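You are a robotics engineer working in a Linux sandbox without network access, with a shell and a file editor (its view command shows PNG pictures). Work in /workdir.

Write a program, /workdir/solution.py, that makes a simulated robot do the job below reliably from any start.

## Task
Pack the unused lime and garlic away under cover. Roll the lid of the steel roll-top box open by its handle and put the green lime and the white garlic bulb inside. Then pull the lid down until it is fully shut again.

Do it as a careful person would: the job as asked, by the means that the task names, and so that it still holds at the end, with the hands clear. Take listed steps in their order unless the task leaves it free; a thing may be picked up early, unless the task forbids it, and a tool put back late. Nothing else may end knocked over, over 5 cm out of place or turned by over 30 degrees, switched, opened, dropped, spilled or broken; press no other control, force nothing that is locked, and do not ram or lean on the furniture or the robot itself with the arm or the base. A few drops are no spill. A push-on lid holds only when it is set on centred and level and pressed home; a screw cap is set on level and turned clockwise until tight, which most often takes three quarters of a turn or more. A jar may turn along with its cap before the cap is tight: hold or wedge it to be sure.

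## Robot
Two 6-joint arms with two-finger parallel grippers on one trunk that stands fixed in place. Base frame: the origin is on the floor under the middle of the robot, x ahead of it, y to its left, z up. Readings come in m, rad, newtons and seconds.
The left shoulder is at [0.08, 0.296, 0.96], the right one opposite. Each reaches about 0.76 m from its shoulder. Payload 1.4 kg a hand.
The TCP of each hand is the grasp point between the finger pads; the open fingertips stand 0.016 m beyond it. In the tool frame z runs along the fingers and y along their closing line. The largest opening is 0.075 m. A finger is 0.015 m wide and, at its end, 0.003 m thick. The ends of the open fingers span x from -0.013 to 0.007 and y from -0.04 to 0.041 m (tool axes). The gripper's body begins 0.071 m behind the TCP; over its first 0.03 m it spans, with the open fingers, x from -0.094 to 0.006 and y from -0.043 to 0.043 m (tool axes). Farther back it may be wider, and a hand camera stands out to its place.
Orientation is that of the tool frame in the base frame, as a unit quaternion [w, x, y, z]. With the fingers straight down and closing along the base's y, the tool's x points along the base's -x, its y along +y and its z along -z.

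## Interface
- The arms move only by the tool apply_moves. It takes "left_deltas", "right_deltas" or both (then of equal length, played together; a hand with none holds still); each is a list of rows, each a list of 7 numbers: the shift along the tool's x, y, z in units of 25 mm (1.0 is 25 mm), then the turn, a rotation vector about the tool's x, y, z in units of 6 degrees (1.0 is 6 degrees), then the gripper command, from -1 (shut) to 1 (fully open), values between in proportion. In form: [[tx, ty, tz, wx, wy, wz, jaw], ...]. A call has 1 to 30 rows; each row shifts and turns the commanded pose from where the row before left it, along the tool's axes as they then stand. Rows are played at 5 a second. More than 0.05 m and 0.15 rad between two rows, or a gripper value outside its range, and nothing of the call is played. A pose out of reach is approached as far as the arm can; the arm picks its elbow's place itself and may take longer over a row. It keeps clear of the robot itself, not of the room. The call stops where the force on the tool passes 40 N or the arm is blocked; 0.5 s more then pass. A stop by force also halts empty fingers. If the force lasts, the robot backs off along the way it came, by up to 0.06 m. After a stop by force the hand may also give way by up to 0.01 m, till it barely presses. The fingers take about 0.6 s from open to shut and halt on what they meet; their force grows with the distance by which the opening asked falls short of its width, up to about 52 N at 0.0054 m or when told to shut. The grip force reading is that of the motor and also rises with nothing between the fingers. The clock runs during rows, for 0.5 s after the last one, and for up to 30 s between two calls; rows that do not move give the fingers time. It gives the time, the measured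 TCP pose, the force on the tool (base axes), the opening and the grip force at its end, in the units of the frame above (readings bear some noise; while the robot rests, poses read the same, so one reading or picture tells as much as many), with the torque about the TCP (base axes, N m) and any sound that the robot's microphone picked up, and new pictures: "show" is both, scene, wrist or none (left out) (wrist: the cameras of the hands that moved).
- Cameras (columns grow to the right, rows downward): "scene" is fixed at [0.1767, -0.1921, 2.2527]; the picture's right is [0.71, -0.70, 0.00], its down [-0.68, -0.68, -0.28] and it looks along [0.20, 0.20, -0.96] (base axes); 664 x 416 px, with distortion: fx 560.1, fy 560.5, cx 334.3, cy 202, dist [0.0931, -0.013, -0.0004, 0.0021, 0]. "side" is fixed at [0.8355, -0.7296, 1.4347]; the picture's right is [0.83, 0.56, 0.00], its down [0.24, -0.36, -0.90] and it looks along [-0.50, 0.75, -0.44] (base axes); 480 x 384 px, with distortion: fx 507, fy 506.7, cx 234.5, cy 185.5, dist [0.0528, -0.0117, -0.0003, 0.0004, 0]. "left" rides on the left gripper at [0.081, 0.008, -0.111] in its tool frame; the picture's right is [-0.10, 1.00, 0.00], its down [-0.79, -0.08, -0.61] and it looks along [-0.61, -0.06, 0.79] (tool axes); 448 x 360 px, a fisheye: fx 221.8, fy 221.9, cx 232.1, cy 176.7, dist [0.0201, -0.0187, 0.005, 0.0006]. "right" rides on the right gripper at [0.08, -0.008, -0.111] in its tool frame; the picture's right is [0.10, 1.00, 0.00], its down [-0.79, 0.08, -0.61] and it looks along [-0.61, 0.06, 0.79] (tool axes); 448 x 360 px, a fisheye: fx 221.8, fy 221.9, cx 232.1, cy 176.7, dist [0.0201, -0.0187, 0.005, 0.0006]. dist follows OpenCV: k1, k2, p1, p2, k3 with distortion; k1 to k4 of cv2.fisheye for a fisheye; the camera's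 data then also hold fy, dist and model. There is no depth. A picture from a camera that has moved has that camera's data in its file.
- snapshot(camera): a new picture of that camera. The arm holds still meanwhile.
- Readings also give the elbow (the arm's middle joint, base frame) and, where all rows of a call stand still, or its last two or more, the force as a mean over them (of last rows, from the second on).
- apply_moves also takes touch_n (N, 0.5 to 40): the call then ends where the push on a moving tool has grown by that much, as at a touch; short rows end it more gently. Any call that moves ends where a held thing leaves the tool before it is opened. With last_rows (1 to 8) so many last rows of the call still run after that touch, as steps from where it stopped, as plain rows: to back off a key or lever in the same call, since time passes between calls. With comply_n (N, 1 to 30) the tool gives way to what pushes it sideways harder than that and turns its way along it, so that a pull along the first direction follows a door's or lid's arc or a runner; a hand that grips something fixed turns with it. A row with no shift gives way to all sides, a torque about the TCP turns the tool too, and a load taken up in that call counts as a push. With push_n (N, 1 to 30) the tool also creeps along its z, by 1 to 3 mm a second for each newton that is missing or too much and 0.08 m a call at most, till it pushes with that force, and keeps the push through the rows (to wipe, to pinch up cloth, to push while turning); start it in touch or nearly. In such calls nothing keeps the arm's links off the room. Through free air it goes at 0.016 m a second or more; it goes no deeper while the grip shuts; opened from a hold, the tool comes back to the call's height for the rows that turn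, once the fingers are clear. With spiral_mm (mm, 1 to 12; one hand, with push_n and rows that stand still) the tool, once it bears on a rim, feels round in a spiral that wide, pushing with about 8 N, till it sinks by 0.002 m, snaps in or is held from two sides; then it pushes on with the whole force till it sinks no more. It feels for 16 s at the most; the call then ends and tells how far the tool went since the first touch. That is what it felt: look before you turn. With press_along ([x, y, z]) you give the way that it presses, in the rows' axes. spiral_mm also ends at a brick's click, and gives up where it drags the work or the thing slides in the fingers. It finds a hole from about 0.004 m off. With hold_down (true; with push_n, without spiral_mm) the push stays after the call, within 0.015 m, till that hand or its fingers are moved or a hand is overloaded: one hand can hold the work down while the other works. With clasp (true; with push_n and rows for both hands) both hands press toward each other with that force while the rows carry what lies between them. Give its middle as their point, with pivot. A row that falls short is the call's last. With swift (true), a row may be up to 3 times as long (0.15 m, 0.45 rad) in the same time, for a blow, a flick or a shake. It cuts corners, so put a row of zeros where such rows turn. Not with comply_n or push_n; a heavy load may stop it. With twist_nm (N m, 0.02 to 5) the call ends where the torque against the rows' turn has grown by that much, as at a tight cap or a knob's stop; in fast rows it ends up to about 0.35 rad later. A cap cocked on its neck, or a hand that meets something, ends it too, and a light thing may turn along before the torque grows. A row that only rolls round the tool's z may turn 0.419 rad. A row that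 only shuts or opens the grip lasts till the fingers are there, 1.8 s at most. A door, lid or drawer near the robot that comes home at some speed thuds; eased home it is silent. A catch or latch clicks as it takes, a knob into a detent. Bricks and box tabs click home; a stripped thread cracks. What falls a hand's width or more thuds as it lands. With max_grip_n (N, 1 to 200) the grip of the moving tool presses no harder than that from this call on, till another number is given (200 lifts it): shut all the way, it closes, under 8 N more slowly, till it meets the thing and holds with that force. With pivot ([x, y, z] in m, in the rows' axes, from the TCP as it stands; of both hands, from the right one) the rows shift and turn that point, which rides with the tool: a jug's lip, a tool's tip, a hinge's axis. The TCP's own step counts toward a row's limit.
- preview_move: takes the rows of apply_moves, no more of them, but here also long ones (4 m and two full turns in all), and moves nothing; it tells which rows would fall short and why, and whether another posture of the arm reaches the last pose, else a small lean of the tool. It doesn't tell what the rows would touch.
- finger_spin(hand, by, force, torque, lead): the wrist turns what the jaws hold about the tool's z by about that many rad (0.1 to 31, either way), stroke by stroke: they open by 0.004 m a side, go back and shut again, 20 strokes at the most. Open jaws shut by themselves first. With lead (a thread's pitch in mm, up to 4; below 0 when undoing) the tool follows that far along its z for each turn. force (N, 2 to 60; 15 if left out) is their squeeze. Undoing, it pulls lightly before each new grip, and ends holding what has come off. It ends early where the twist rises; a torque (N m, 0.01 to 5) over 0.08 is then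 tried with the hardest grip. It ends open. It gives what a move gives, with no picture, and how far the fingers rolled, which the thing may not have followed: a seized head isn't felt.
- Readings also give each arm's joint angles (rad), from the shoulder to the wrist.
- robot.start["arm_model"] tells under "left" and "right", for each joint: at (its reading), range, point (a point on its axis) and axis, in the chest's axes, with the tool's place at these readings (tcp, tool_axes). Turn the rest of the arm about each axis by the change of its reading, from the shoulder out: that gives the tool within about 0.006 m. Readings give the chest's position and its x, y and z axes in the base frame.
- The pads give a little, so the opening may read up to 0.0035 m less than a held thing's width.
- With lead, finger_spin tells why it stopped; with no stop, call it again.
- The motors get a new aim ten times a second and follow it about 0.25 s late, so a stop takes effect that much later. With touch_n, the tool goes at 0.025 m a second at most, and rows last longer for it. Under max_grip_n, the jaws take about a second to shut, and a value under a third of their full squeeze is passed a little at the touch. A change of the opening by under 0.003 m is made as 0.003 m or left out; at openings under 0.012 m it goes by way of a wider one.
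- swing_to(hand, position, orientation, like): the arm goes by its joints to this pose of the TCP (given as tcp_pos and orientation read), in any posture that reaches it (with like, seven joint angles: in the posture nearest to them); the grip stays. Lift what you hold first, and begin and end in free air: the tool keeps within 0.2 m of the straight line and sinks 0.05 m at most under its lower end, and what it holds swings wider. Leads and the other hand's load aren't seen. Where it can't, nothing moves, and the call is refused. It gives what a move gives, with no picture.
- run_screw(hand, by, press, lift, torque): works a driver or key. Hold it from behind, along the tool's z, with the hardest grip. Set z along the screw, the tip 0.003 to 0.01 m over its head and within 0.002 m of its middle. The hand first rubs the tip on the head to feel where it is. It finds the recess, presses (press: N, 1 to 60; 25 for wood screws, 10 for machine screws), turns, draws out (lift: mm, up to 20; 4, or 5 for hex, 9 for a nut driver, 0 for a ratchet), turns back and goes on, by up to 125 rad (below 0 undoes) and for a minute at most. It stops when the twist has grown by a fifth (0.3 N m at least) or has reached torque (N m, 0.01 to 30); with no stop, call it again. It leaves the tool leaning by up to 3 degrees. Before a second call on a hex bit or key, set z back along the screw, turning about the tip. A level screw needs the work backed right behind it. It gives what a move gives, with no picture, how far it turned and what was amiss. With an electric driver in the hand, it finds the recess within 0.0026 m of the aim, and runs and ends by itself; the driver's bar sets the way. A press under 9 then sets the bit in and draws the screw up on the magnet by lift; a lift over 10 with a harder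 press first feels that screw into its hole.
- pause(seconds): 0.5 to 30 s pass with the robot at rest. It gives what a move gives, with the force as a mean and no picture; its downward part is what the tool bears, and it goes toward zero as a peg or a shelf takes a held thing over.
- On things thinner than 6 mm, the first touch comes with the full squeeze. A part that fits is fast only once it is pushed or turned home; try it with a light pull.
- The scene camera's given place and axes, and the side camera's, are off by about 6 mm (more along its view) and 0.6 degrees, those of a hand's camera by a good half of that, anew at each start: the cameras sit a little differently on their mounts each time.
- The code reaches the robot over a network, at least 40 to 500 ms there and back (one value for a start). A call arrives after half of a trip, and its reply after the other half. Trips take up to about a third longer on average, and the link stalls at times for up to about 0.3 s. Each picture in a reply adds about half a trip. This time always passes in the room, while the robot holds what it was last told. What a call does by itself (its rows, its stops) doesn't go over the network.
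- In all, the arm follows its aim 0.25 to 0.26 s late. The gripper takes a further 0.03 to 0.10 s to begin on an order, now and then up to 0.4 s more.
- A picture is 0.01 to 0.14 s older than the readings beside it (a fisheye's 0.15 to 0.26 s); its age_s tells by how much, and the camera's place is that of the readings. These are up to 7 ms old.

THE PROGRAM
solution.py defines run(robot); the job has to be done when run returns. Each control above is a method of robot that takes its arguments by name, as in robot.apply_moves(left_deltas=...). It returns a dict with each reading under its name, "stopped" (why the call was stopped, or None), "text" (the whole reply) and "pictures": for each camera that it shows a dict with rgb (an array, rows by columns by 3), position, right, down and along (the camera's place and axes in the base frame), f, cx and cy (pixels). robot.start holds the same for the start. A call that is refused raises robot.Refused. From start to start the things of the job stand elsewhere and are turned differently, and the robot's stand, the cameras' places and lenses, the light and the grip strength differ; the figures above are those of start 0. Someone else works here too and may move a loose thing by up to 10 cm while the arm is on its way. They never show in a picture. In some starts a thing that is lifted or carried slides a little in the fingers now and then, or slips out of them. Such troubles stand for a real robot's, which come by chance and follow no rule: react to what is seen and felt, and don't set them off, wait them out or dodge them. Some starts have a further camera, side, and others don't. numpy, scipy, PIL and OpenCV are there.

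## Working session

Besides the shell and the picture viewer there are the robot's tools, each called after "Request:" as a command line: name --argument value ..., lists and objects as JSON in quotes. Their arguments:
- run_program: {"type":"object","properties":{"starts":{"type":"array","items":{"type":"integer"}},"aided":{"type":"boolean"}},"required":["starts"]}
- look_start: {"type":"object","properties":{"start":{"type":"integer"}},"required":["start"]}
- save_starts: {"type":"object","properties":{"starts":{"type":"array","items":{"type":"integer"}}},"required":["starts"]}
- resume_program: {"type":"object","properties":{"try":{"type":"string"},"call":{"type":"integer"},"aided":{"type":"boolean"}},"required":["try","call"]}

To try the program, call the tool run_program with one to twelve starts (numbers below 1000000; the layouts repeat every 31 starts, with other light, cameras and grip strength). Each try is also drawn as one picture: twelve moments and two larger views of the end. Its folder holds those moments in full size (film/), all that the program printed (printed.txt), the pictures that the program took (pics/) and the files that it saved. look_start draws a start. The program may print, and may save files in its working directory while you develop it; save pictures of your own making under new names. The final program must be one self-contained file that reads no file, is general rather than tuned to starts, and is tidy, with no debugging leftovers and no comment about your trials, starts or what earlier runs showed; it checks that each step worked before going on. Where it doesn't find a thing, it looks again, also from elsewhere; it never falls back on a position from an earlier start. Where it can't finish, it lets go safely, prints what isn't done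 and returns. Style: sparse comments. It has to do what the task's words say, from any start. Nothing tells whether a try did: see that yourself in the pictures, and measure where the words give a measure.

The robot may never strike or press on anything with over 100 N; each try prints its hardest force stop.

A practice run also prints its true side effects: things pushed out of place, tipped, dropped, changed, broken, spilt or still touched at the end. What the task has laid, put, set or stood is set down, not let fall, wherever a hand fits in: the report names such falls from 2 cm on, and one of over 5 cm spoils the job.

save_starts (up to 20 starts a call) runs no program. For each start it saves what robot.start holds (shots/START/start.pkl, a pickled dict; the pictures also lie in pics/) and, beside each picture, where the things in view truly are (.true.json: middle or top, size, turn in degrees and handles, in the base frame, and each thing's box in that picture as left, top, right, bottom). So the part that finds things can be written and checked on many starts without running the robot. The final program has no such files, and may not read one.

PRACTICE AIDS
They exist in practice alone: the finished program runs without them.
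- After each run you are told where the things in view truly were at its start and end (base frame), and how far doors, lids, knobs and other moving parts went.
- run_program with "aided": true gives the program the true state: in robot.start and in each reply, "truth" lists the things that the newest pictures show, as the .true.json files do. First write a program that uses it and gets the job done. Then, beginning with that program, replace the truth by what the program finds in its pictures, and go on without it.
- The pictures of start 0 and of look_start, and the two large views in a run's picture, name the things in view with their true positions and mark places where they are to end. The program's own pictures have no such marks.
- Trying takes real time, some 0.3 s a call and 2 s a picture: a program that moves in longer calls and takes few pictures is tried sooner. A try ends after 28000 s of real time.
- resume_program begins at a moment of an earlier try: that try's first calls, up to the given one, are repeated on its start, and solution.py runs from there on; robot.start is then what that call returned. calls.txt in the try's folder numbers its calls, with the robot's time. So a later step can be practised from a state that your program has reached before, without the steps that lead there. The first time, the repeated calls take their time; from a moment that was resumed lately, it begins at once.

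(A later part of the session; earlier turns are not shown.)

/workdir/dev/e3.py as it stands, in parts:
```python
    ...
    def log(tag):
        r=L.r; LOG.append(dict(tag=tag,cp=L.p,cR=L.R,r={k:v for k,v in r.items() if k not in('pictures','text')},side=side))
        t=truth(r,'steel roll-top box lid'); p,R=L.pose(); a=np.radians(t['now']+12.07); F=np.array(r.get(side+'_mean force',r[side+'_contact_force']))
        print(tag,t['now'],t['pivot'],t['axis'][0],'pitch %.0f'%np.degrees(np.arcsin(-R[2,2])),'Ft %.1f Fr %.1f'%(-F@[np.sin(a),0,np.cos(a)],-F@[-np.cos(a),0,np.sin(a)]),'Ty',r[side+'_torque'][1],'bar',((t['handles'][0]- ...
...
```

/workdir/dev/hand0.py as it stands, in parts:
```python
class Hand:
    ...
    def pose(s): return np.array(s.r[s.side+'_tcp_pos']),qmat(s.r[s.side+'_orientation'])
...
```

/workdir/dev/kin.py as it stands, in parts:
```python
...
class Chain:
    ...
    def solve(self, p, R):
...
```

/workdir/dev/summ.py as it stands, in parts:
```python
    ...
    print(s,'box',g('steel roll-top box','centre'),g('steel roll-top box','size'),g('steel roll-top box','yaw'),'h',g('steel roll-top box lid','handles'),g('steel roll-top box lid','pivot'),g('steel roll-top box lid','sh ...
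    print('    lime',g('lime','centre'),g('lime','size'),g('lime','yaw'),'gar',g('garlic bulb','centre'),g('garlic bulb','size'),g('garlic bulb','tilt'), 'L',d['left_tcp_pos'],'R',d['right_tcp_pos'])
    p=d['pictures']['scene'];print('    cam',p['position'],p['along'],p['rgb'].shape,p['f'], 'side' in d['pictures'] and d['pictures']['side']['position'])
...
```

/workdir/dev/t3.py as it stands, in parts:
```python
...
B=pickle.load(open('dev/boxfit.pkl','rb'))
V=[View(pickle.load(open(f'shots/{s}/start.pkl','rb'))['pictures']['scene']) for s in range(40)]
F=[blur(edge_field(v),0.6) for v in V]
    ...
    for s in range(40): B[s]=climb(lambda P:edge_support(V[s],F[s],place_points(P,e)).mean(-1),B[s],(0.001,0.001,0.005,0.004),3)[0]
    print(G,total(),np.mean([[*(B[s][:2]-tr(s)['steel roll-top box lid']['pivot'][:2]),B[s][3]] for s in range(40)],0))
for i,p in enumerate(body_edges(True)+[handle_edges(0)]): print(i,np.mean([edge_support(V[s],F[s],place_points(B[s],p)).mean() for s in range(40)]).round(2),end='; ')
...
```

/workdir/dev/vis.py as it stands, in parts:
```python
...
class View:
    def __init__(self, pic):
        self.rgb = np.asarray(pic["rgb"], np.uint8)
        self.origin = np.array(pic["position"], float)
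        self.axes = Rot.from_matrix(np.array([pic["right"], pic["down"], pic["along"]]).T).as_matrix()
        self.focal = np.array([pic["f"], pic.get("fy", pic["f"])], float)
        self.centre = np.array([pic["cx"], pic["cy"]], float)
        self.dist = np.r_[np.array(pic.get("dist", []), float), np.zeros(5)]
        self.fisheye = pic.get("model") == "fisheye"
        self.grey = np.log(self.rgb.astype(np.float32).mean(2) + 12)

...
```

View /workdir/dev/v.png

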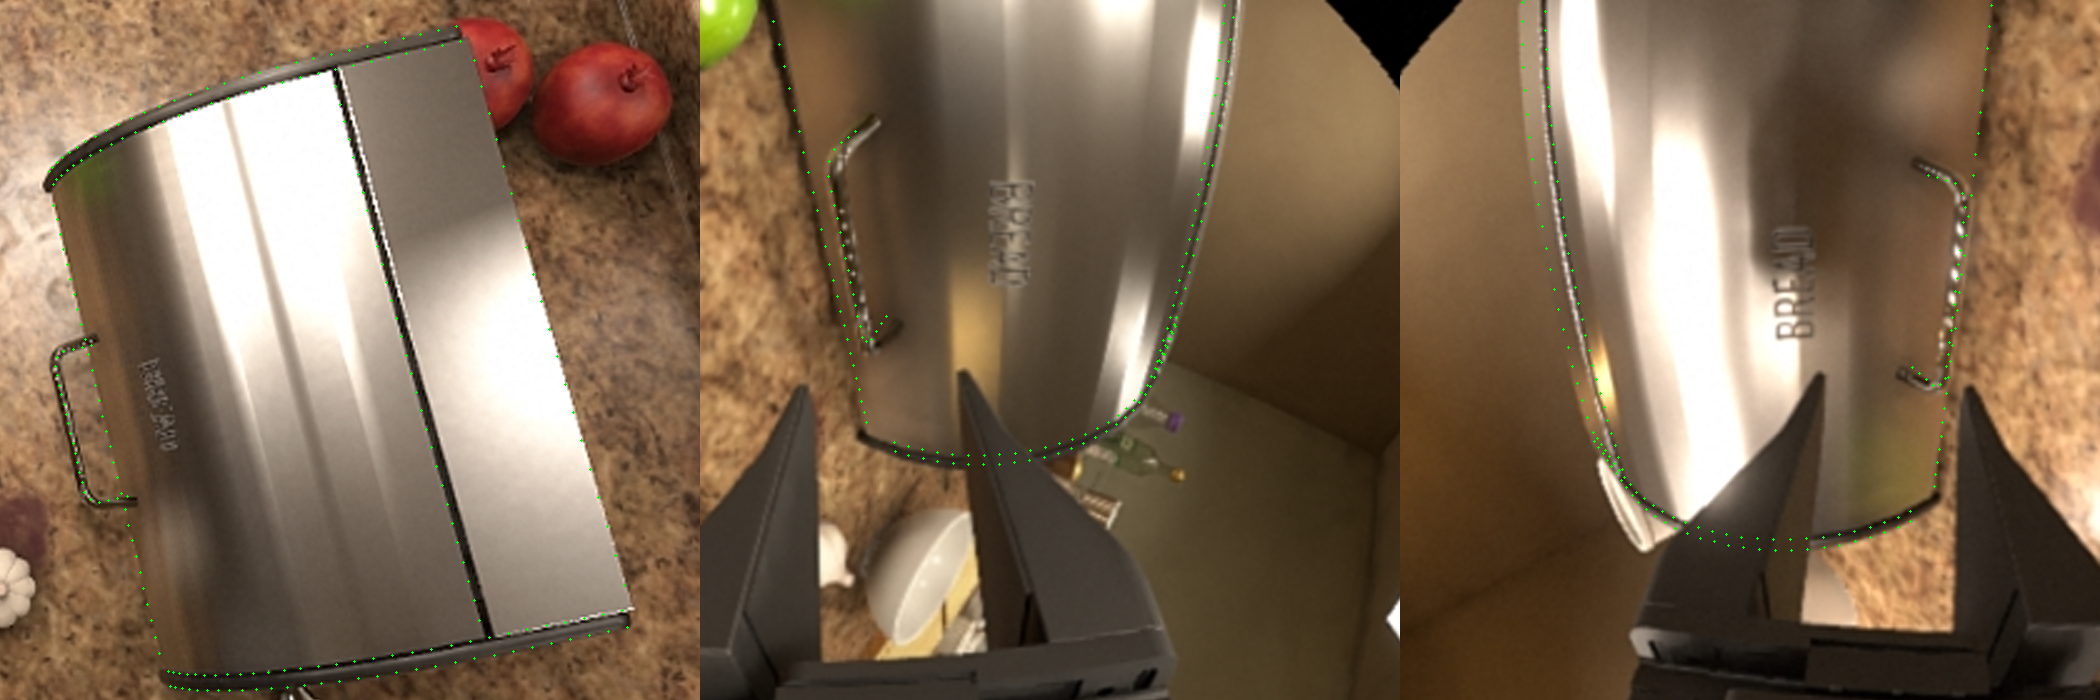

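```bash
cd /workdir; mkdir -p src; cat > src/a_base.py <<'E'
"""Roll the steel box open, put the lime and the garlic inside, and pull the lid shut.

All planning is done in the frame of the scene picture. Each hand finds itself in
that frame by matching the counter's grain, which removes the error of its readings.
"""
import copy

import cv2
import numpy as np
from scipy.optimize import least_squares
from scipy.spatial.transform import Rotation

X, Y, Z = np.eye(3)
DEG = np.pi / 180
COUNTER = 0.91
AREA = (0.2, 1.0, -0.6, 0.6)
CELL = 0.002
MAX_OPENING = 0.075


class Unfinished(Exception):
    pass


def norm(v):
    return np.linalg.norm(v, axis=-1)


def unit(v):
    return v / norm(v)[..., None]


def rot(v):
    return Rotation.from_rotvec(v).as_matrix()


def rotvec(R):
    return Rotation.from_matrix(R).as_rotvec()


def turn(axis, angle):
    return rot(np.multiply.outer(angle, axis))


def pointing(heading, pitch, roll=0.0):
    """Tool axes for fingers that point along a heading, pitched below the level."""
    return turn(Z, heading) @ turn(Y, np.pi / 2 + pitch) @ turn(Z, roll)


def lattice(*axes):
    return np.stack(np.meshgrid(*axes, indexing="ij"), -1).reshape(-1, len(axes))


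def climb(score, start, step, halvings):
    moves = lattice(*[(0, -1, 1)] * len(step))
    best, step = np.array(start, float), np.array(step, float)
    for _ in range(40):
        tries = best + moves * step
        values = score(tries)
        best = tries[values.argmax()]
        if values.argmax() == 0:
            step, halvings = step / 2, halvings - 1
            if not halvings:
                break
    return best, values.max()


def between(a, b, step=0.012, angle=0.08):
    """Poses on the straight way from a to b, without a."""
    spin = rotvec(a[1].T @ b[1])
    n = max(1, int(np.ceil(max(norm(b[0] - a[0]) / step, norm(spin) / angle))))
    return [(a[0] + s * (b[0] - a[0]), a[1] @ rot(s * spin)) for s in np.arange(1, n + 1) / n]


def through(*poses):
    return [pose for a, b in zip(poses, poses[1:]) for pose in between(a, b)]


def backed(pose, back, up=0.0):
    return pose[0] - back * pose[1][:, 2] + up * Z, pose[1]


# Pictures

def blur(image, sigma):
    return cv2.GaussianBlur(image, (0, 0), sigma)


def ramp(v, low, high):
    return np.clip((v - low) / (high - low), 0, 1)


def sample(image, uv):
    flat = np.clip(uv, -1e4, 1e4).astype(np.float32).reshape(-1, 2)
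    n = len(flat)
    flat = np.vstack([flat, np.zeros((-n % 1024, 2), np.float32)]).reshape(-1, 1024, 2)
    out = cv2.remap(image, flat, None, cv2.INTER_LINEAR, borderMode=cv2.BORDER_REPLICATE)
    return out.reshape(-1, *image.shape[2:])[:n].reshape(*uv.shape[:-1], *image.shape[2:])


def plane(z):
    xs, ys = np.arange(*AREA[:2], CELL), np.arange(*AREA[2:], CELL)
    return np.stack(np.broadcast_arrays(xs[:, None], ys[None], z), -1)


class View:
    def __init__(self, pic):
        self.rgb = np.asarray(pic["rgb"], np.float32)
        self.origin = np.array(pic["position"], float)
        self.axes = rot(rotvec(np.array([pic["right"], pic["down"], pic["along"]]).T))
        self.focal = np.array([pic["f"], pic.get("fy", pic["f"])], float)
        self.centre = np.array([pic["cx"], pic["cy"]], float)
        self.dist = np.r_[pic.get("dist", []), np.zeros(5)]
        self.fisheye = pic.get("model") == "fisheye"
        self.grey = np.log(self.rgb.mean(2) + 12)
        self.free = np.zeros(self.grey.shape, np.float32)
        self.free[2:-2, 2:-2] = 1
        if self.fisheye:
            pixels = np.dstack(np.indices(self.grey.shape)[::-1])
            self.free[norm((pixels - self.centre) / self.focal) > 1.0] = 0

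    def moved(self, R, t):
        other = copy.copy(self)
        other.origin, other.axes, other.free = R @ self.origin + t, R @ self.axes, self.free.copy()
        return other

    def project(self, points):
        x, y, z = np.moveaxis((points - self.origin) @ self.axes, -1, 0)
        k = self.dist
        if self.fisheye:
            r = np.hypot(x, y) + 1e-9
            a = np.arctan2(r, z)
            b = np.minimum(a * a, 2.0)
            s = a * (1 + b * (k[0] + b * (k[1] + b * (k[2] + b * k[3])))) / r
            u, v = x * s, y * s
        else:
            x, y = x / np.maximum(z, 1e-3), y / np.maximum(z, 1e-3)
            r = np.minimum(x * x + y * y, 1.5)
            s = 1 + r * (k[0] + r * (k[1] + r * k[4]))
            u = x * s + 2 * k[2] * x * y + k[3] * (r + 2 * x * x)
            v = y * s + k[2] * (r + 2 * y * y) + 2 * k[3] * x * y
        return np.stack([u, v], -1) * self.focal + self.centre

    def without(self, solids):
        """The same view with these convex solids masked out."""
        other = self.moved(np.eye(3), 0)
        for corners in solids:
            uv = np.clip(self.project(corners), -3000, 3000).round().astype(np.int32)
            cv2.fillConvexPoly(other.free, cv2.convexHull(uv), 0)
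        return other

    def edge_field(self, sigma):
        smooth = blur(self.grey, 0.7)
        g = (cv2.Scharr(smooth, -1, 1, 0) + 1j * cv2.Scharr(smooth, -1, 0, 1)) / 32
        field = self.free * g * g / (np.abs(g) ** 2 + 0.07 ** 2)
        return blur(np.dstack([field.real, field.imag]).astype(np.float32), sigma)

    def edge_support(self, field, edges):
        """How well the picture's edges run along short segments, -1 to 1 for each."""
        uv = self.project(edges)
        mid = uv.mean(-2)
        du, dv = np.moveaxis(uv[..., 1, :] - uv[..., 0, :], -1, 0)
        f = sample(field, mid)
        along = (f[..., 0] * (dv * dv - du * du) - 2 * f[..., 1] * du * dv) / (du * du + dv * dv + 1e-9)
        return along * sample(self.free, mid)


class Counter:
    """A map of the counter's grain, in which a camera can be placed."""
    PATCH = 11

    def __init__(self, scene):
        self.points = plane(COUNTER)
        self.valid, self.map = self.grain(scene, 0.3)

    def grain(self, view, sigma):
        uv = view.project(self.points)
        valid = (sample(view.free, uv) > 0.9) & (unit(self.points - view.origin)[..., 2] < -0.27)
        values, weight = sample(blur(view.grey, sigma), uv), valid.astype(np.float32)

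        def smooth(v, s):
            return blur(v * weight, s) / (blur(weight, s) + 1e-4)

        band = smooth(values, 0.9) - smooth(values, 4.0)
        return valid, weight * np.clip(band / np.sqrt(smooth(band * band, 6.0) + 0.015 ** 2), -2, 2)

    def matches(self, view, reach):
        valid, seen = self.grain(view, 0.8)
        n, edge = self.PATCH, self.PATCH + reach
        whole = cv2.blur((valid & self.valid).astype(np.float32), (2 * n + 1,) * 2) > 0.8
        cells = np.argwhere(whole[edge:-edge:6, edge:-edge:6]) * 6 + edge
        cells = cells[np.argsort(norm(self.points[tuple(cells.T)] - view.origin))[:500]]
        pairs = []
        for i, j in cells:
            score = cv2.matchTemplate(self.map[i - edge:i + edge + 1, j - edge:j + edge + 1],
                                      seen[i - n:i + n + 1, j - n:j + n + 1], cv2.TM_CCOEFF_NORMED)
            a, b = np.unravel_index(score.argmax(), score.shape)
            if score[a, b] < 0.45 or not (0 < a < 2 * reach and 0 < b < 2 * reach):
                continue
            s = score[a - 1:a + 2, b - 1:b + 2]
            slope = np.array([s[2, 1] - s[0, 1], s[1, 2] - s[1, 0]]) / 2
            twist = (s[0, 2] + s[2, 0] - s[0, 0] - s[2, 2]) / 4
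            bend = np.array([[2 * s[1, 1] - s[0, 1] - s[2, 1], twist], [twist, 2 * s[1, 1] - s[1, 0] - s[1, 2]]])
            low, high = np.linalg.eigvalsh(bend)
            if low > max(0.2 * high, 1e-3):
                shift = np.array([a, b]) - reach + np.linalg.solve(bend, slope)
                pairs.append([self.points[i, j], self.points[i, j] + np.r_[shift * CELL, 0]])
        return np.reshape(pairs, (-1, 2, 3)).transpose(1, 0, 2)

    def register(self, view, centre, spread):
        """The shift, and the turn about centre, that put the view on the map; None if unsure."""
        x = np.zeros(6)
        for reach, tol in ((22, 0.004), (8, 0.002), (4, 0.0015)):
            R = rot(x[3:])
            guess = view.moved(R, centre + x[:3] - R @ centre)
            seen, places = self.matches(guess, reach)
            if len(seen) < 10:
                return None
            rays = (seen - guess.origin) @ R

            def miss(x):
                spin = rot(x[3:])
                origin, d = spin @ (view.origin - centre) + centre + x[:3], rays @ spin.T
                return (origin + d * ((COUNTER - origin[2]) / d[:, 2:]) - places)[:, :2]

            def cost(x, good):
                return np.r_[miss(x)[good].ravel() / tol, x / np.repeat(spread, 3)]

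            shift = places - seen
            agree = norm(shift[:, None] - shift) < 0.004 + 0.12 * np.minimum(norm(seen[:, None] - seen), 0.08)
            good = agree[agree.sum(1).argmax()]
            for _ in range(3):
                x = least_squares(cost, x, args=(good,), loss="soft_l1", x_scale=np.repeat(spread, 3)).x
                good = norm(miss(x)) < 1.5 * tol
        sure = good.sum() >= max(18, 0.5 * len(good)) and norm(x[:3]) < 0.06 and norm(x[3:]) < 12 * DEG
        return (x[:3], rot(x[3:])) if sure else None


E
cat > src/b_box.py <<'E'
# The box

def segments(path, n):
    path = np.array(path, float)
    along = np.r_[0, np.cumsum(norm(np.diff(path, axis=0)))]
    s = (np.arange(n) + 0.5) / n * along[-1]
    return np.stack([np.stack([np.interp(s + d, along, c) for c in path.T], -1) for d in (-0.001, 0.001)], 1)


def meet(*distances):
    """Signed distance to the overlap of regions that meet at right angles."""
    d = np.stack(np.broadcast_arrays(*distances), -1)
    return norm(np.maximum(d, 0)) + np.minimum(d.max(-1), 0)


class Box:
    """Its frame lies on the counter under the lid's axis: x to the back, y along the axis."""
    RADIUS, BACK, HALF, FLOOR = 0.175, 0.087, 0.19, 0.01
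    BAR, BAR_ANGLE, BAR_HALF = 0.2055, 12 * DEG, 0.055
    OPEN = 78 * DEG

    def __init__(self, pose, lid=0.0):
        self.pose, self.lid = np.array(pose[:3]), lid
        self.yaw, self.origin, self.axes = pose[2], np.r_[pose[:2], COUNTER], turn(Z, pose[2])

    def world(self, points):
        return np.asarray(points) @ self.axes.T + self.origin

    def local(self, points):
        return (points - self.origin) @ self.axes

    @classmethod
    def arc(cls, radius, angle, y=0.0):
        return np.stack(np.broadcast_arrays(-radius * np.cos(angle), y, cls.FLOOR + radius * np.sin(angle)), -1)

    @classmethod
    def profile(cls, radius, y):
        return np.vstack([cls.arc(radius, np.linspace(0, np.pi / 2, 13), y), (cls.BACK, y, cls.FLOOR + radius)])

    @classmethod
    def body_edges(cls):
        rims = [segments(cls.profile(0.172, y), 30) for y in (-0.19, -0.18, 0.18, 0.19)]
        lines = [segments([(x, -0.175, z), (x, 0.175, z)], n)
                 for x, z, n in ((0.002, 0.181, 30), (0.089, 0.181, 20), (-0.169, cls.FLOOR, 30))]
        return np.vstack(rims + lines)

    @classmethod
    def handle_edges(cls, lid):
        half = [(0.172, cls.BAR_HALF), (cls.BAR - 0.007, cls.BAR_HALF), (cls.BAR, cls.BAR_HALF - 0.007)]
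        path = half + [(r, -y) for r, y in half[::-1]]
        return segments([cls.arc(r, lid + cls.BAR_ANGLE, y) for r, y in path], 24)

    def bar(self, lid, y):
        return self.world(self.arc(self.BAR, lid + self.BAR_ANGLE, y))

    def lid_for(self, bar):
        x, _, z = self.local(bar)
        return np.arctan2(z - self.FLOOR, -x) - self.BAR_ANGLE

    def solids(self):
        def section(y):
            return np.vstack([self.profile(self.RADIUS + 0.004, y), (self.BACK, y, 0), (-self.RADIUS - 0.004, y, 0)])

        ys = np.linspace(-self.HALF - 0.004, self.HALF + 0.004, 13)
        return [self.world(np.vstack([section(a), section(b)])) for a, b in zip(ys, ys[1:])]

    def on_floor(self, points):
        x, y, _ = np.moveaxis(self.local(points), -1, 0)
        return (x > -0.171) & (x < self.BACK) & (np.abs(y) < self.HALF)

    def distance(self, points, handle=True):
        """Distance to the walls, the top and the lid; the floor counts as ground."""
        x, y, z = np.moveaxis(self.local(points), -1, 0)
        y, z = np.abs(y), z - self.FLOOR

        def to_rod(radius, angle):
            return np.hypot(x + radius * np.cos(angle), z - radius * np.sin(angle))

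        outline = np.where(x < 0, np.hypot(x, np.maximum(z, 0)) - self.RADIUS, meet(x - self.BACK, z - self.RADIUS))
        angle = np.clip(np.arctan2(np.maximum(z, 0), -x), self.lid, self.lid + np.pi / 2)
        parts = [meet(outline, np.abs(y - self.HALF + 0.005) - 0.005),
                 meet(to_rod(0.169, angle) - 0.002, y - self.HALF),
                 meet(np.abs(z - 0.172) - 0.003, -x, x - self.BACK, y - self.HALF),
                 meet(np.abs(x - self.BACK) - 0.003, z - self.RADIUS, y - self.HALF)]
        if handle:
            parts.append(meet(to_rod(self.BAR - 0.008, self.lid + self.BAR_ANGLE) - 0.012, y - self.BAR_HALF - 0.004))
        return np.min(parts, 0)


def box_scorer(view, edges, sigma):
    """Scores box poses given as x, y, yaw and height."""
    field = view.edge_field(sigma)

    def score(poses):
        points = edges.reshape(-1, 3) @ turn(Z, poses[:, 2]).transpose(0, 2, 1)
        points += (poses[:, [0, 1, 3]] + COUNTER * Z)[:, None]
        return view.edge_support(field, points.reshape(len(poses), -1, 2, 3)).mean(-1)

    return score


def find_box(view, near=None):
    """Pose (x, y, yaw, height error) and score of the best match, anywhere or near a known pose."""
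    edges = Box.body_edges()
    if near is None:
        poses = lattice(np.arange(0.42, 0.95, 0.012), np.arange(-0.36, 0.36, 0.012), np.arange(-36, 37, 4) * DEG, [0])
        edges, seeds, rise = np.vstack([edges, Box.handle_edges(0.0)]), 12, 0.012
    else:
        span = np.arange(-12, 13) * 0.01
        poses = lattice(span, span, np.arange(-20, 21, 4) * DEG, [0]) + np.r_[near, 0]
        seeds, rise = 5, 0.0
    coarse = box_scorer(view, edges[::4], 3.0)
    medium, fine = box_scorer(view, edges[::2], 1.8), box_scorer(view, edges, 0.8)
    values = np.concatenate([coarse(part) for part in np.array_split(poses, 20)])
    starts = [] if near is None else [np.r_[near, 0]]
    for _ in range(seeds):
        seed = poses[values.argmax()]
        values[np.abs((poses - seed) * (1, 1, 0.2, 0)).max(1) < 0.02] = -1
        starts.append(climb(medium, seed, (0.004, 0.004, 0.02, rise), 2)[0])
    return max((climb(fine, s, (0.002, 0.002, 0.01, rise / 2), 4) for s in starts), key=lambda found: found[1])


def lid_support(view, box, angles):
    edges = box.world(np.array([Box.handle_edges(a) for a in angles]))
    support = view.edge_support(view.edge_field(1.5 if view.fisheye else 0.8), edges)
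    posts = np.r_[:5, -5:0]
    return 0.5 * support.mean(1) + 0.5 * support[:, posts].mean(1)


E
cat > src/c_things.py <<'E'
# The lime and the garlic

def greenness(view):
    r, g, b = np.moveaxis(blur(view.rgb, 0.6) + 8, -1, 0)
    return ramp(np.log(g / r), -0.06, 0.08) * ramp(np.log(g / b), 0.2, 0.5) * ramp(g, 35, 70)


def whiteness(view):
    rgb = blur(view.rgb, 0.6) + 8
    return ramp(rgb.min(2) / rgb.max(2), 0.5, 0.72) * ramp(rgb.mean(2), 70, 130)


class Thing:
    """An ellipsoid of one colour that lies on the counter or on the box's floor."""

    def __init__(self, name, radii, colour):
        self.name, self.radii, self.colour = name, np.array(radii), colour
        self.pos, self.yaw, self.packed = None, 0.0, False

    def centres(self, xy, box):
        points = np.c_[xy, np.full(len(xy), COUNTER + self.radii[2])]
        return points + np.outer(box.on_floor(points), Box.FLOOR * Z)

    def outline(self, view, centres, yaws, n):
        """Middles of the silhouettes and the spokes from there to their rims."""
        shape = turn(Z, yaws) * self.radii
        eye = np.einsum("nij,ni->nj", shape, view.origin - centres) / self.radii ** 2
        far = np.maximum(norm(eye), 1.2)[:, None]
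        across = unit(np.cross(eye, (0.03, 0.02, 1)))
        down = np.cross(unit(eye), across)
        angles = np.arange(n)[:, None] * 2 * np.pi / n
        ring = (across[:, None] * np.cos(angles) + down[:, None] * np.sin(angles)) * np.sqrt(1 - far ** -2)[..., None]
        return centres + np.einsum("nij,nj->ni", shape, unit(eye) / far), ring @ shape.transpose(0, 2, 1)

    def scorer(self, view, box, n, gap):
        colour = self.colour(view).astype(np.float32)

        def score(places):
            middle, spokes = self.outline(view, self.centres(places[:, :2], box), places[:, 2], n)
            core, inner, outer = (view.project(middle[:, None] + k * spokes) for k in (0.45, 1 - gap, 1 + gap))
            seen = sample(view.free, inner) * sample(view.free, outer)
            step = (seen * (sample(colour, inner) - sample(colour, outer))).sum(1) / np.maximum(seen.sum(1), 0.7 * n)
            return step * sample(colour * view.free, core).mean(1)

        return score

    def find(self, view, box, near=None, reach=0.0):
        """Position, yaw and score of the best match."""
        if near is None:
            places = lattice(np.arange(0.25, 0.85, 0.006), np.arange(-0.52, 0.52, 0.006), [0])
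        else:
            span = np.arange(-reach, reach + 0.001, 0.004)
            places = lattice(near[0] + span, near[1] + span, [self.yaw])
        centres = self.centres(places[:, :2], box)
        room = box.distance(centres, handle=False) > 0.5 * self.radii[2]
        room &= ~box.on_floor(centres) | (box.lid > 30 * DEG)
        values = np.where(room, self.scorer(view, box, 12, 0.25)(places), -1)
        medium, fine, found = self.scorer(view, box, 32, 0.15), self.scorer(view, box, 48, 0.08), []
        for _ in range(3):
            seed = places[values.argmax()].copy()
            values[norm(places[:, :2] - seed[:2]) < 0.025] = -1
            yaws = np.arange(0, np.pi, 0.5) if self.radii[0] > self.radii[1] else [0]
            best = max((climb(fine, climb(medium, np.r_[seed[:2], a], (0.003, 0.003, 0), 1)[0], (0.002, 0.002, 0.2), 3)
                        for a in yaws), key=lambda f: f[1])[0]
            found.append((self.centres(best[None, :2], box)[0], best[2], medium(best[None])[0]))
        return max(found, key=lambda f: f[2])


def find_crockery(view):
    """Distance from each map cell to large white things, such as a bowl, taken at their rims' height."""
    uv = view.project(plane(COUNTER + 0.055))
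    white = ((sample(whiteness(view).astype(np.float32), uv) > 0.5) & (sample(view.free, uv) > 0.5)).astype(np.uint8)
    white = cv2.morphologyEx(white, cv2.MORPH_OPEN, cv2.getStructuringElement(cv2.MORPH_ELLIPSE, (37, 37)))
    return cv2.distanceTransform(1 - white, cv2.DIST_L2, 5) * CELL


E
cat > dev/load.py <<'E'
import glob,pickle,json,time,sys
for f in sorted(glob.glob('/workdir/src/[a-e]_*.py')): exec(open(f).read())
np.set_printoptions(precision=4, suppress=True, linewidth=200)
def loadpic(f):
    p=json.load(open(f[:-4]+'.json'))
    p['rgb']=cv2.imread(f)[...,::-1].copy(); return p
def tr(s):
    T={}
    for f in glob.glob(f'/workdir/shots/{s}/pics/*.true.json'):
        for t in json.load(open(f))['things']: T[t['name']]=t
    return T
def shot(s): return pickle.load(open(f'/workdir/shots/{s}/start.pkl','rb'))
E
cat > dev/t4.py <<'E'
exec(open('dev/load.py').read())
ims=[]
for s in range(40):
    v=View(shot(s)['pictures']['scene']); T=tr(s)
    b,sc=find_box(v); v=v.moved(np.eye(3),-b[3]*Z); box=Box(b); off=np.r_[b[:2]-T['steel roll-top box lid']['pivot'][:2],0]
    o='%2d %.2f'%(s,sc); t0=time.time()
    for th in(Thing('lime',(0.0285,0.024,0.023),greenness),Thing('garlic bulb',(0.027,0.027,0.022),whiteness)):
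        p,yaw,c=th.find(v.without(box.solids()),box)
        o+=' | %s %.2f'%(((p-off-T[th.name]['centre'])[:2]*1000).round(0),c)
        if th.name=='lime': o+=' yaw %.0f'%((yaw/DEG-T['lime']['yaw']+90)%180-90)
    print(o,'%.1fs'%(time.time()-t0))
    if s<24:
        d=find_crockery(v.without(box.solids())); im=sample(v.rgb,v.project(plane(COUNTER+0.055)))[...,::-1].astype(np.uint8).copy(); im[(d>0)&(d<0.005)]=(0,0,255)
        ims.append(cv2.resize(im[::-1,::-1][:-20],None,fx=0.5,fy=0.5,interpolation=cv2.INTER_AREA))
cv2.imwrite('dev/v.png',np.vstack([np.hstack(ims[i:i+6]) for i in range(0,24,6)]))
E
python3 dev/t4.py
```

```text
 0 0.56 | [-1.  1.] 0.95 yaw -9 | [-3. -1.] 0.91 0.4s
 1 0.52 | [-1.  2.] 0.97 yaw -3 | [1. 1.] 0.98 0.4s
 2 0.57 | [4. 2.] 0.95 yaw 4 | [-0.  2.] 0.97 0.4s
 3 0.57 | [-2. -2.] 0.97 yaw 4 | [ 1. -2.] 0.93 0.4s
 4 0.42 | [-3.  0.] 0.99 yaw -4 | [2. 1.] 0.77 0.4s
 5 0.50 | [4. 3.] 0.99 yaw -6 | [0. 7.] 0.97 0.4s
 6 0.57 | [2. 6.] 0.98 yaw -12 | [-2.  7.] 0.96 0.4s
 7 0.50 | [-6. -0.] 0.93 yaw -4 | [-4.  1.] 0.97 0.4s
 8 0.49 | [1. 3.] 0.91 yaw -9 | [1. 4.] 0.95 0.4s
 9 0.52 | [4. 7.] 0.99 yaw -9 | [-4.  8.] 0.98 0.4s
10 0.59 | [2. 2.] 0.98 yaw 2 | [-0.  3.] 0.96 0.4s
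11 0.58 | [-2. -1.] 0.99 yaw -9 | [ 2. -2.] 0.95 0.4s
12 0.50 | [2. 3.] 0.98 yaw -4 | [-1.  5.] 0.90 0.4s
13 0.45 | [2. 2.] 0.99 yaw -4 | [-0.  4.] 0.96 0.4s
14 0.59 | [1. 1.] 0.92 yaw -5 | [ 3. -1.] 0.98 0.4s
15 0.59 | [ 1. -1.] 0.85 yaw 3 | [ 0. -2.] 0.82 0.4s
16 0.58 | [2. 1.] 0.98 yaw -6 | [ 1. -1.] 0.97 0.4s
17 0.53 | [-0.  2.] 0.97 yaw -12 | [0. 2.] 0.98 0.4s
18 0.49 | [-1.  3.] 0.99 yaw -6 | [-31. 517.] 0.40 0.4s
19 0.54 | [-1.  3.] 0.95 yaw -7 | [-1.  3.] 0.96 0.4s
20 0.49 | [1. 1.] 1.00 yaw -8 | [2. 3.] 0.94 0.4s
21 0.55 | [-1.  3.] 0.96 yaw -9 | [-4.  4.] 0.97 0.4s
22 0.50 | [-3.  1.] 1.00 yaw -4 | [-1.  0.] 0.88 0.4s
23 0.56 | [0. 3.] 0.99 yaw -8 | [-1.  2.] 0.62 0.4s
24 0.40 | [-3. -0.] 0.99 yaw 11 | [ 1. -1.] 0.98 0.4s
25 0.50 | [2. 1.] 0.96 yaw 9 | [-1.  2.] 0.87 0.4s
26 0.51 | [-2.  1.] 1.00 yaw -0 | [-1. -2.] 0.89 0.4s
27 0.56 | [1. 2.] 0.97 yaw -7 | [-0.  2.] 0.97 0.4s
28 0.53 | [4. 3.] 0.97 yaw -6 | [2. 7.] 0.98 0.4s
29 0.55 | [-1.  2.] 0.98 yaw 2 | [-2.  0.] 0.91 0.4s
30 0.54 | [-1. -1.] 0.89 yaw -9 | [2. 2.] 0.95 0.4s
31 0.55 | [0. 1.] 0.95 yaw -7 | [-2.  2.] 0.95 0.4s
32 0.56 | [1. 1.] 0.88 yaw -3 | [0. 1.] 0.94 0.4s
33 0.55 | [2. 3.] 0.97 yaw 1 | [-2.  2.] 0.97 0.4s
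34 0.55 | [1. 2.] 0.99 yaw 1 | [-1.  1.] 0.89 0.4s
35 0.52 | [-0.  2.] 1.00 yaw -12 | [-117.  -77.] 0.44 0.4s
36 0.50 | [ 3. -0.] 0.96 yaw -6 | [2. 3.] 0.98 0.4s
37 0.47 | [1. 5.] 0.98 yaw -3 | [-3.  5.] 0.94 0.4s
38 0.50 | [1. 4.] 0.98 yaw -7 | [-1.  5.] 0.97 0.4s
39 0.54 | [1. 4.] 0.62 yaw -4 | [-3.  2.] 0.70 0.4s
```

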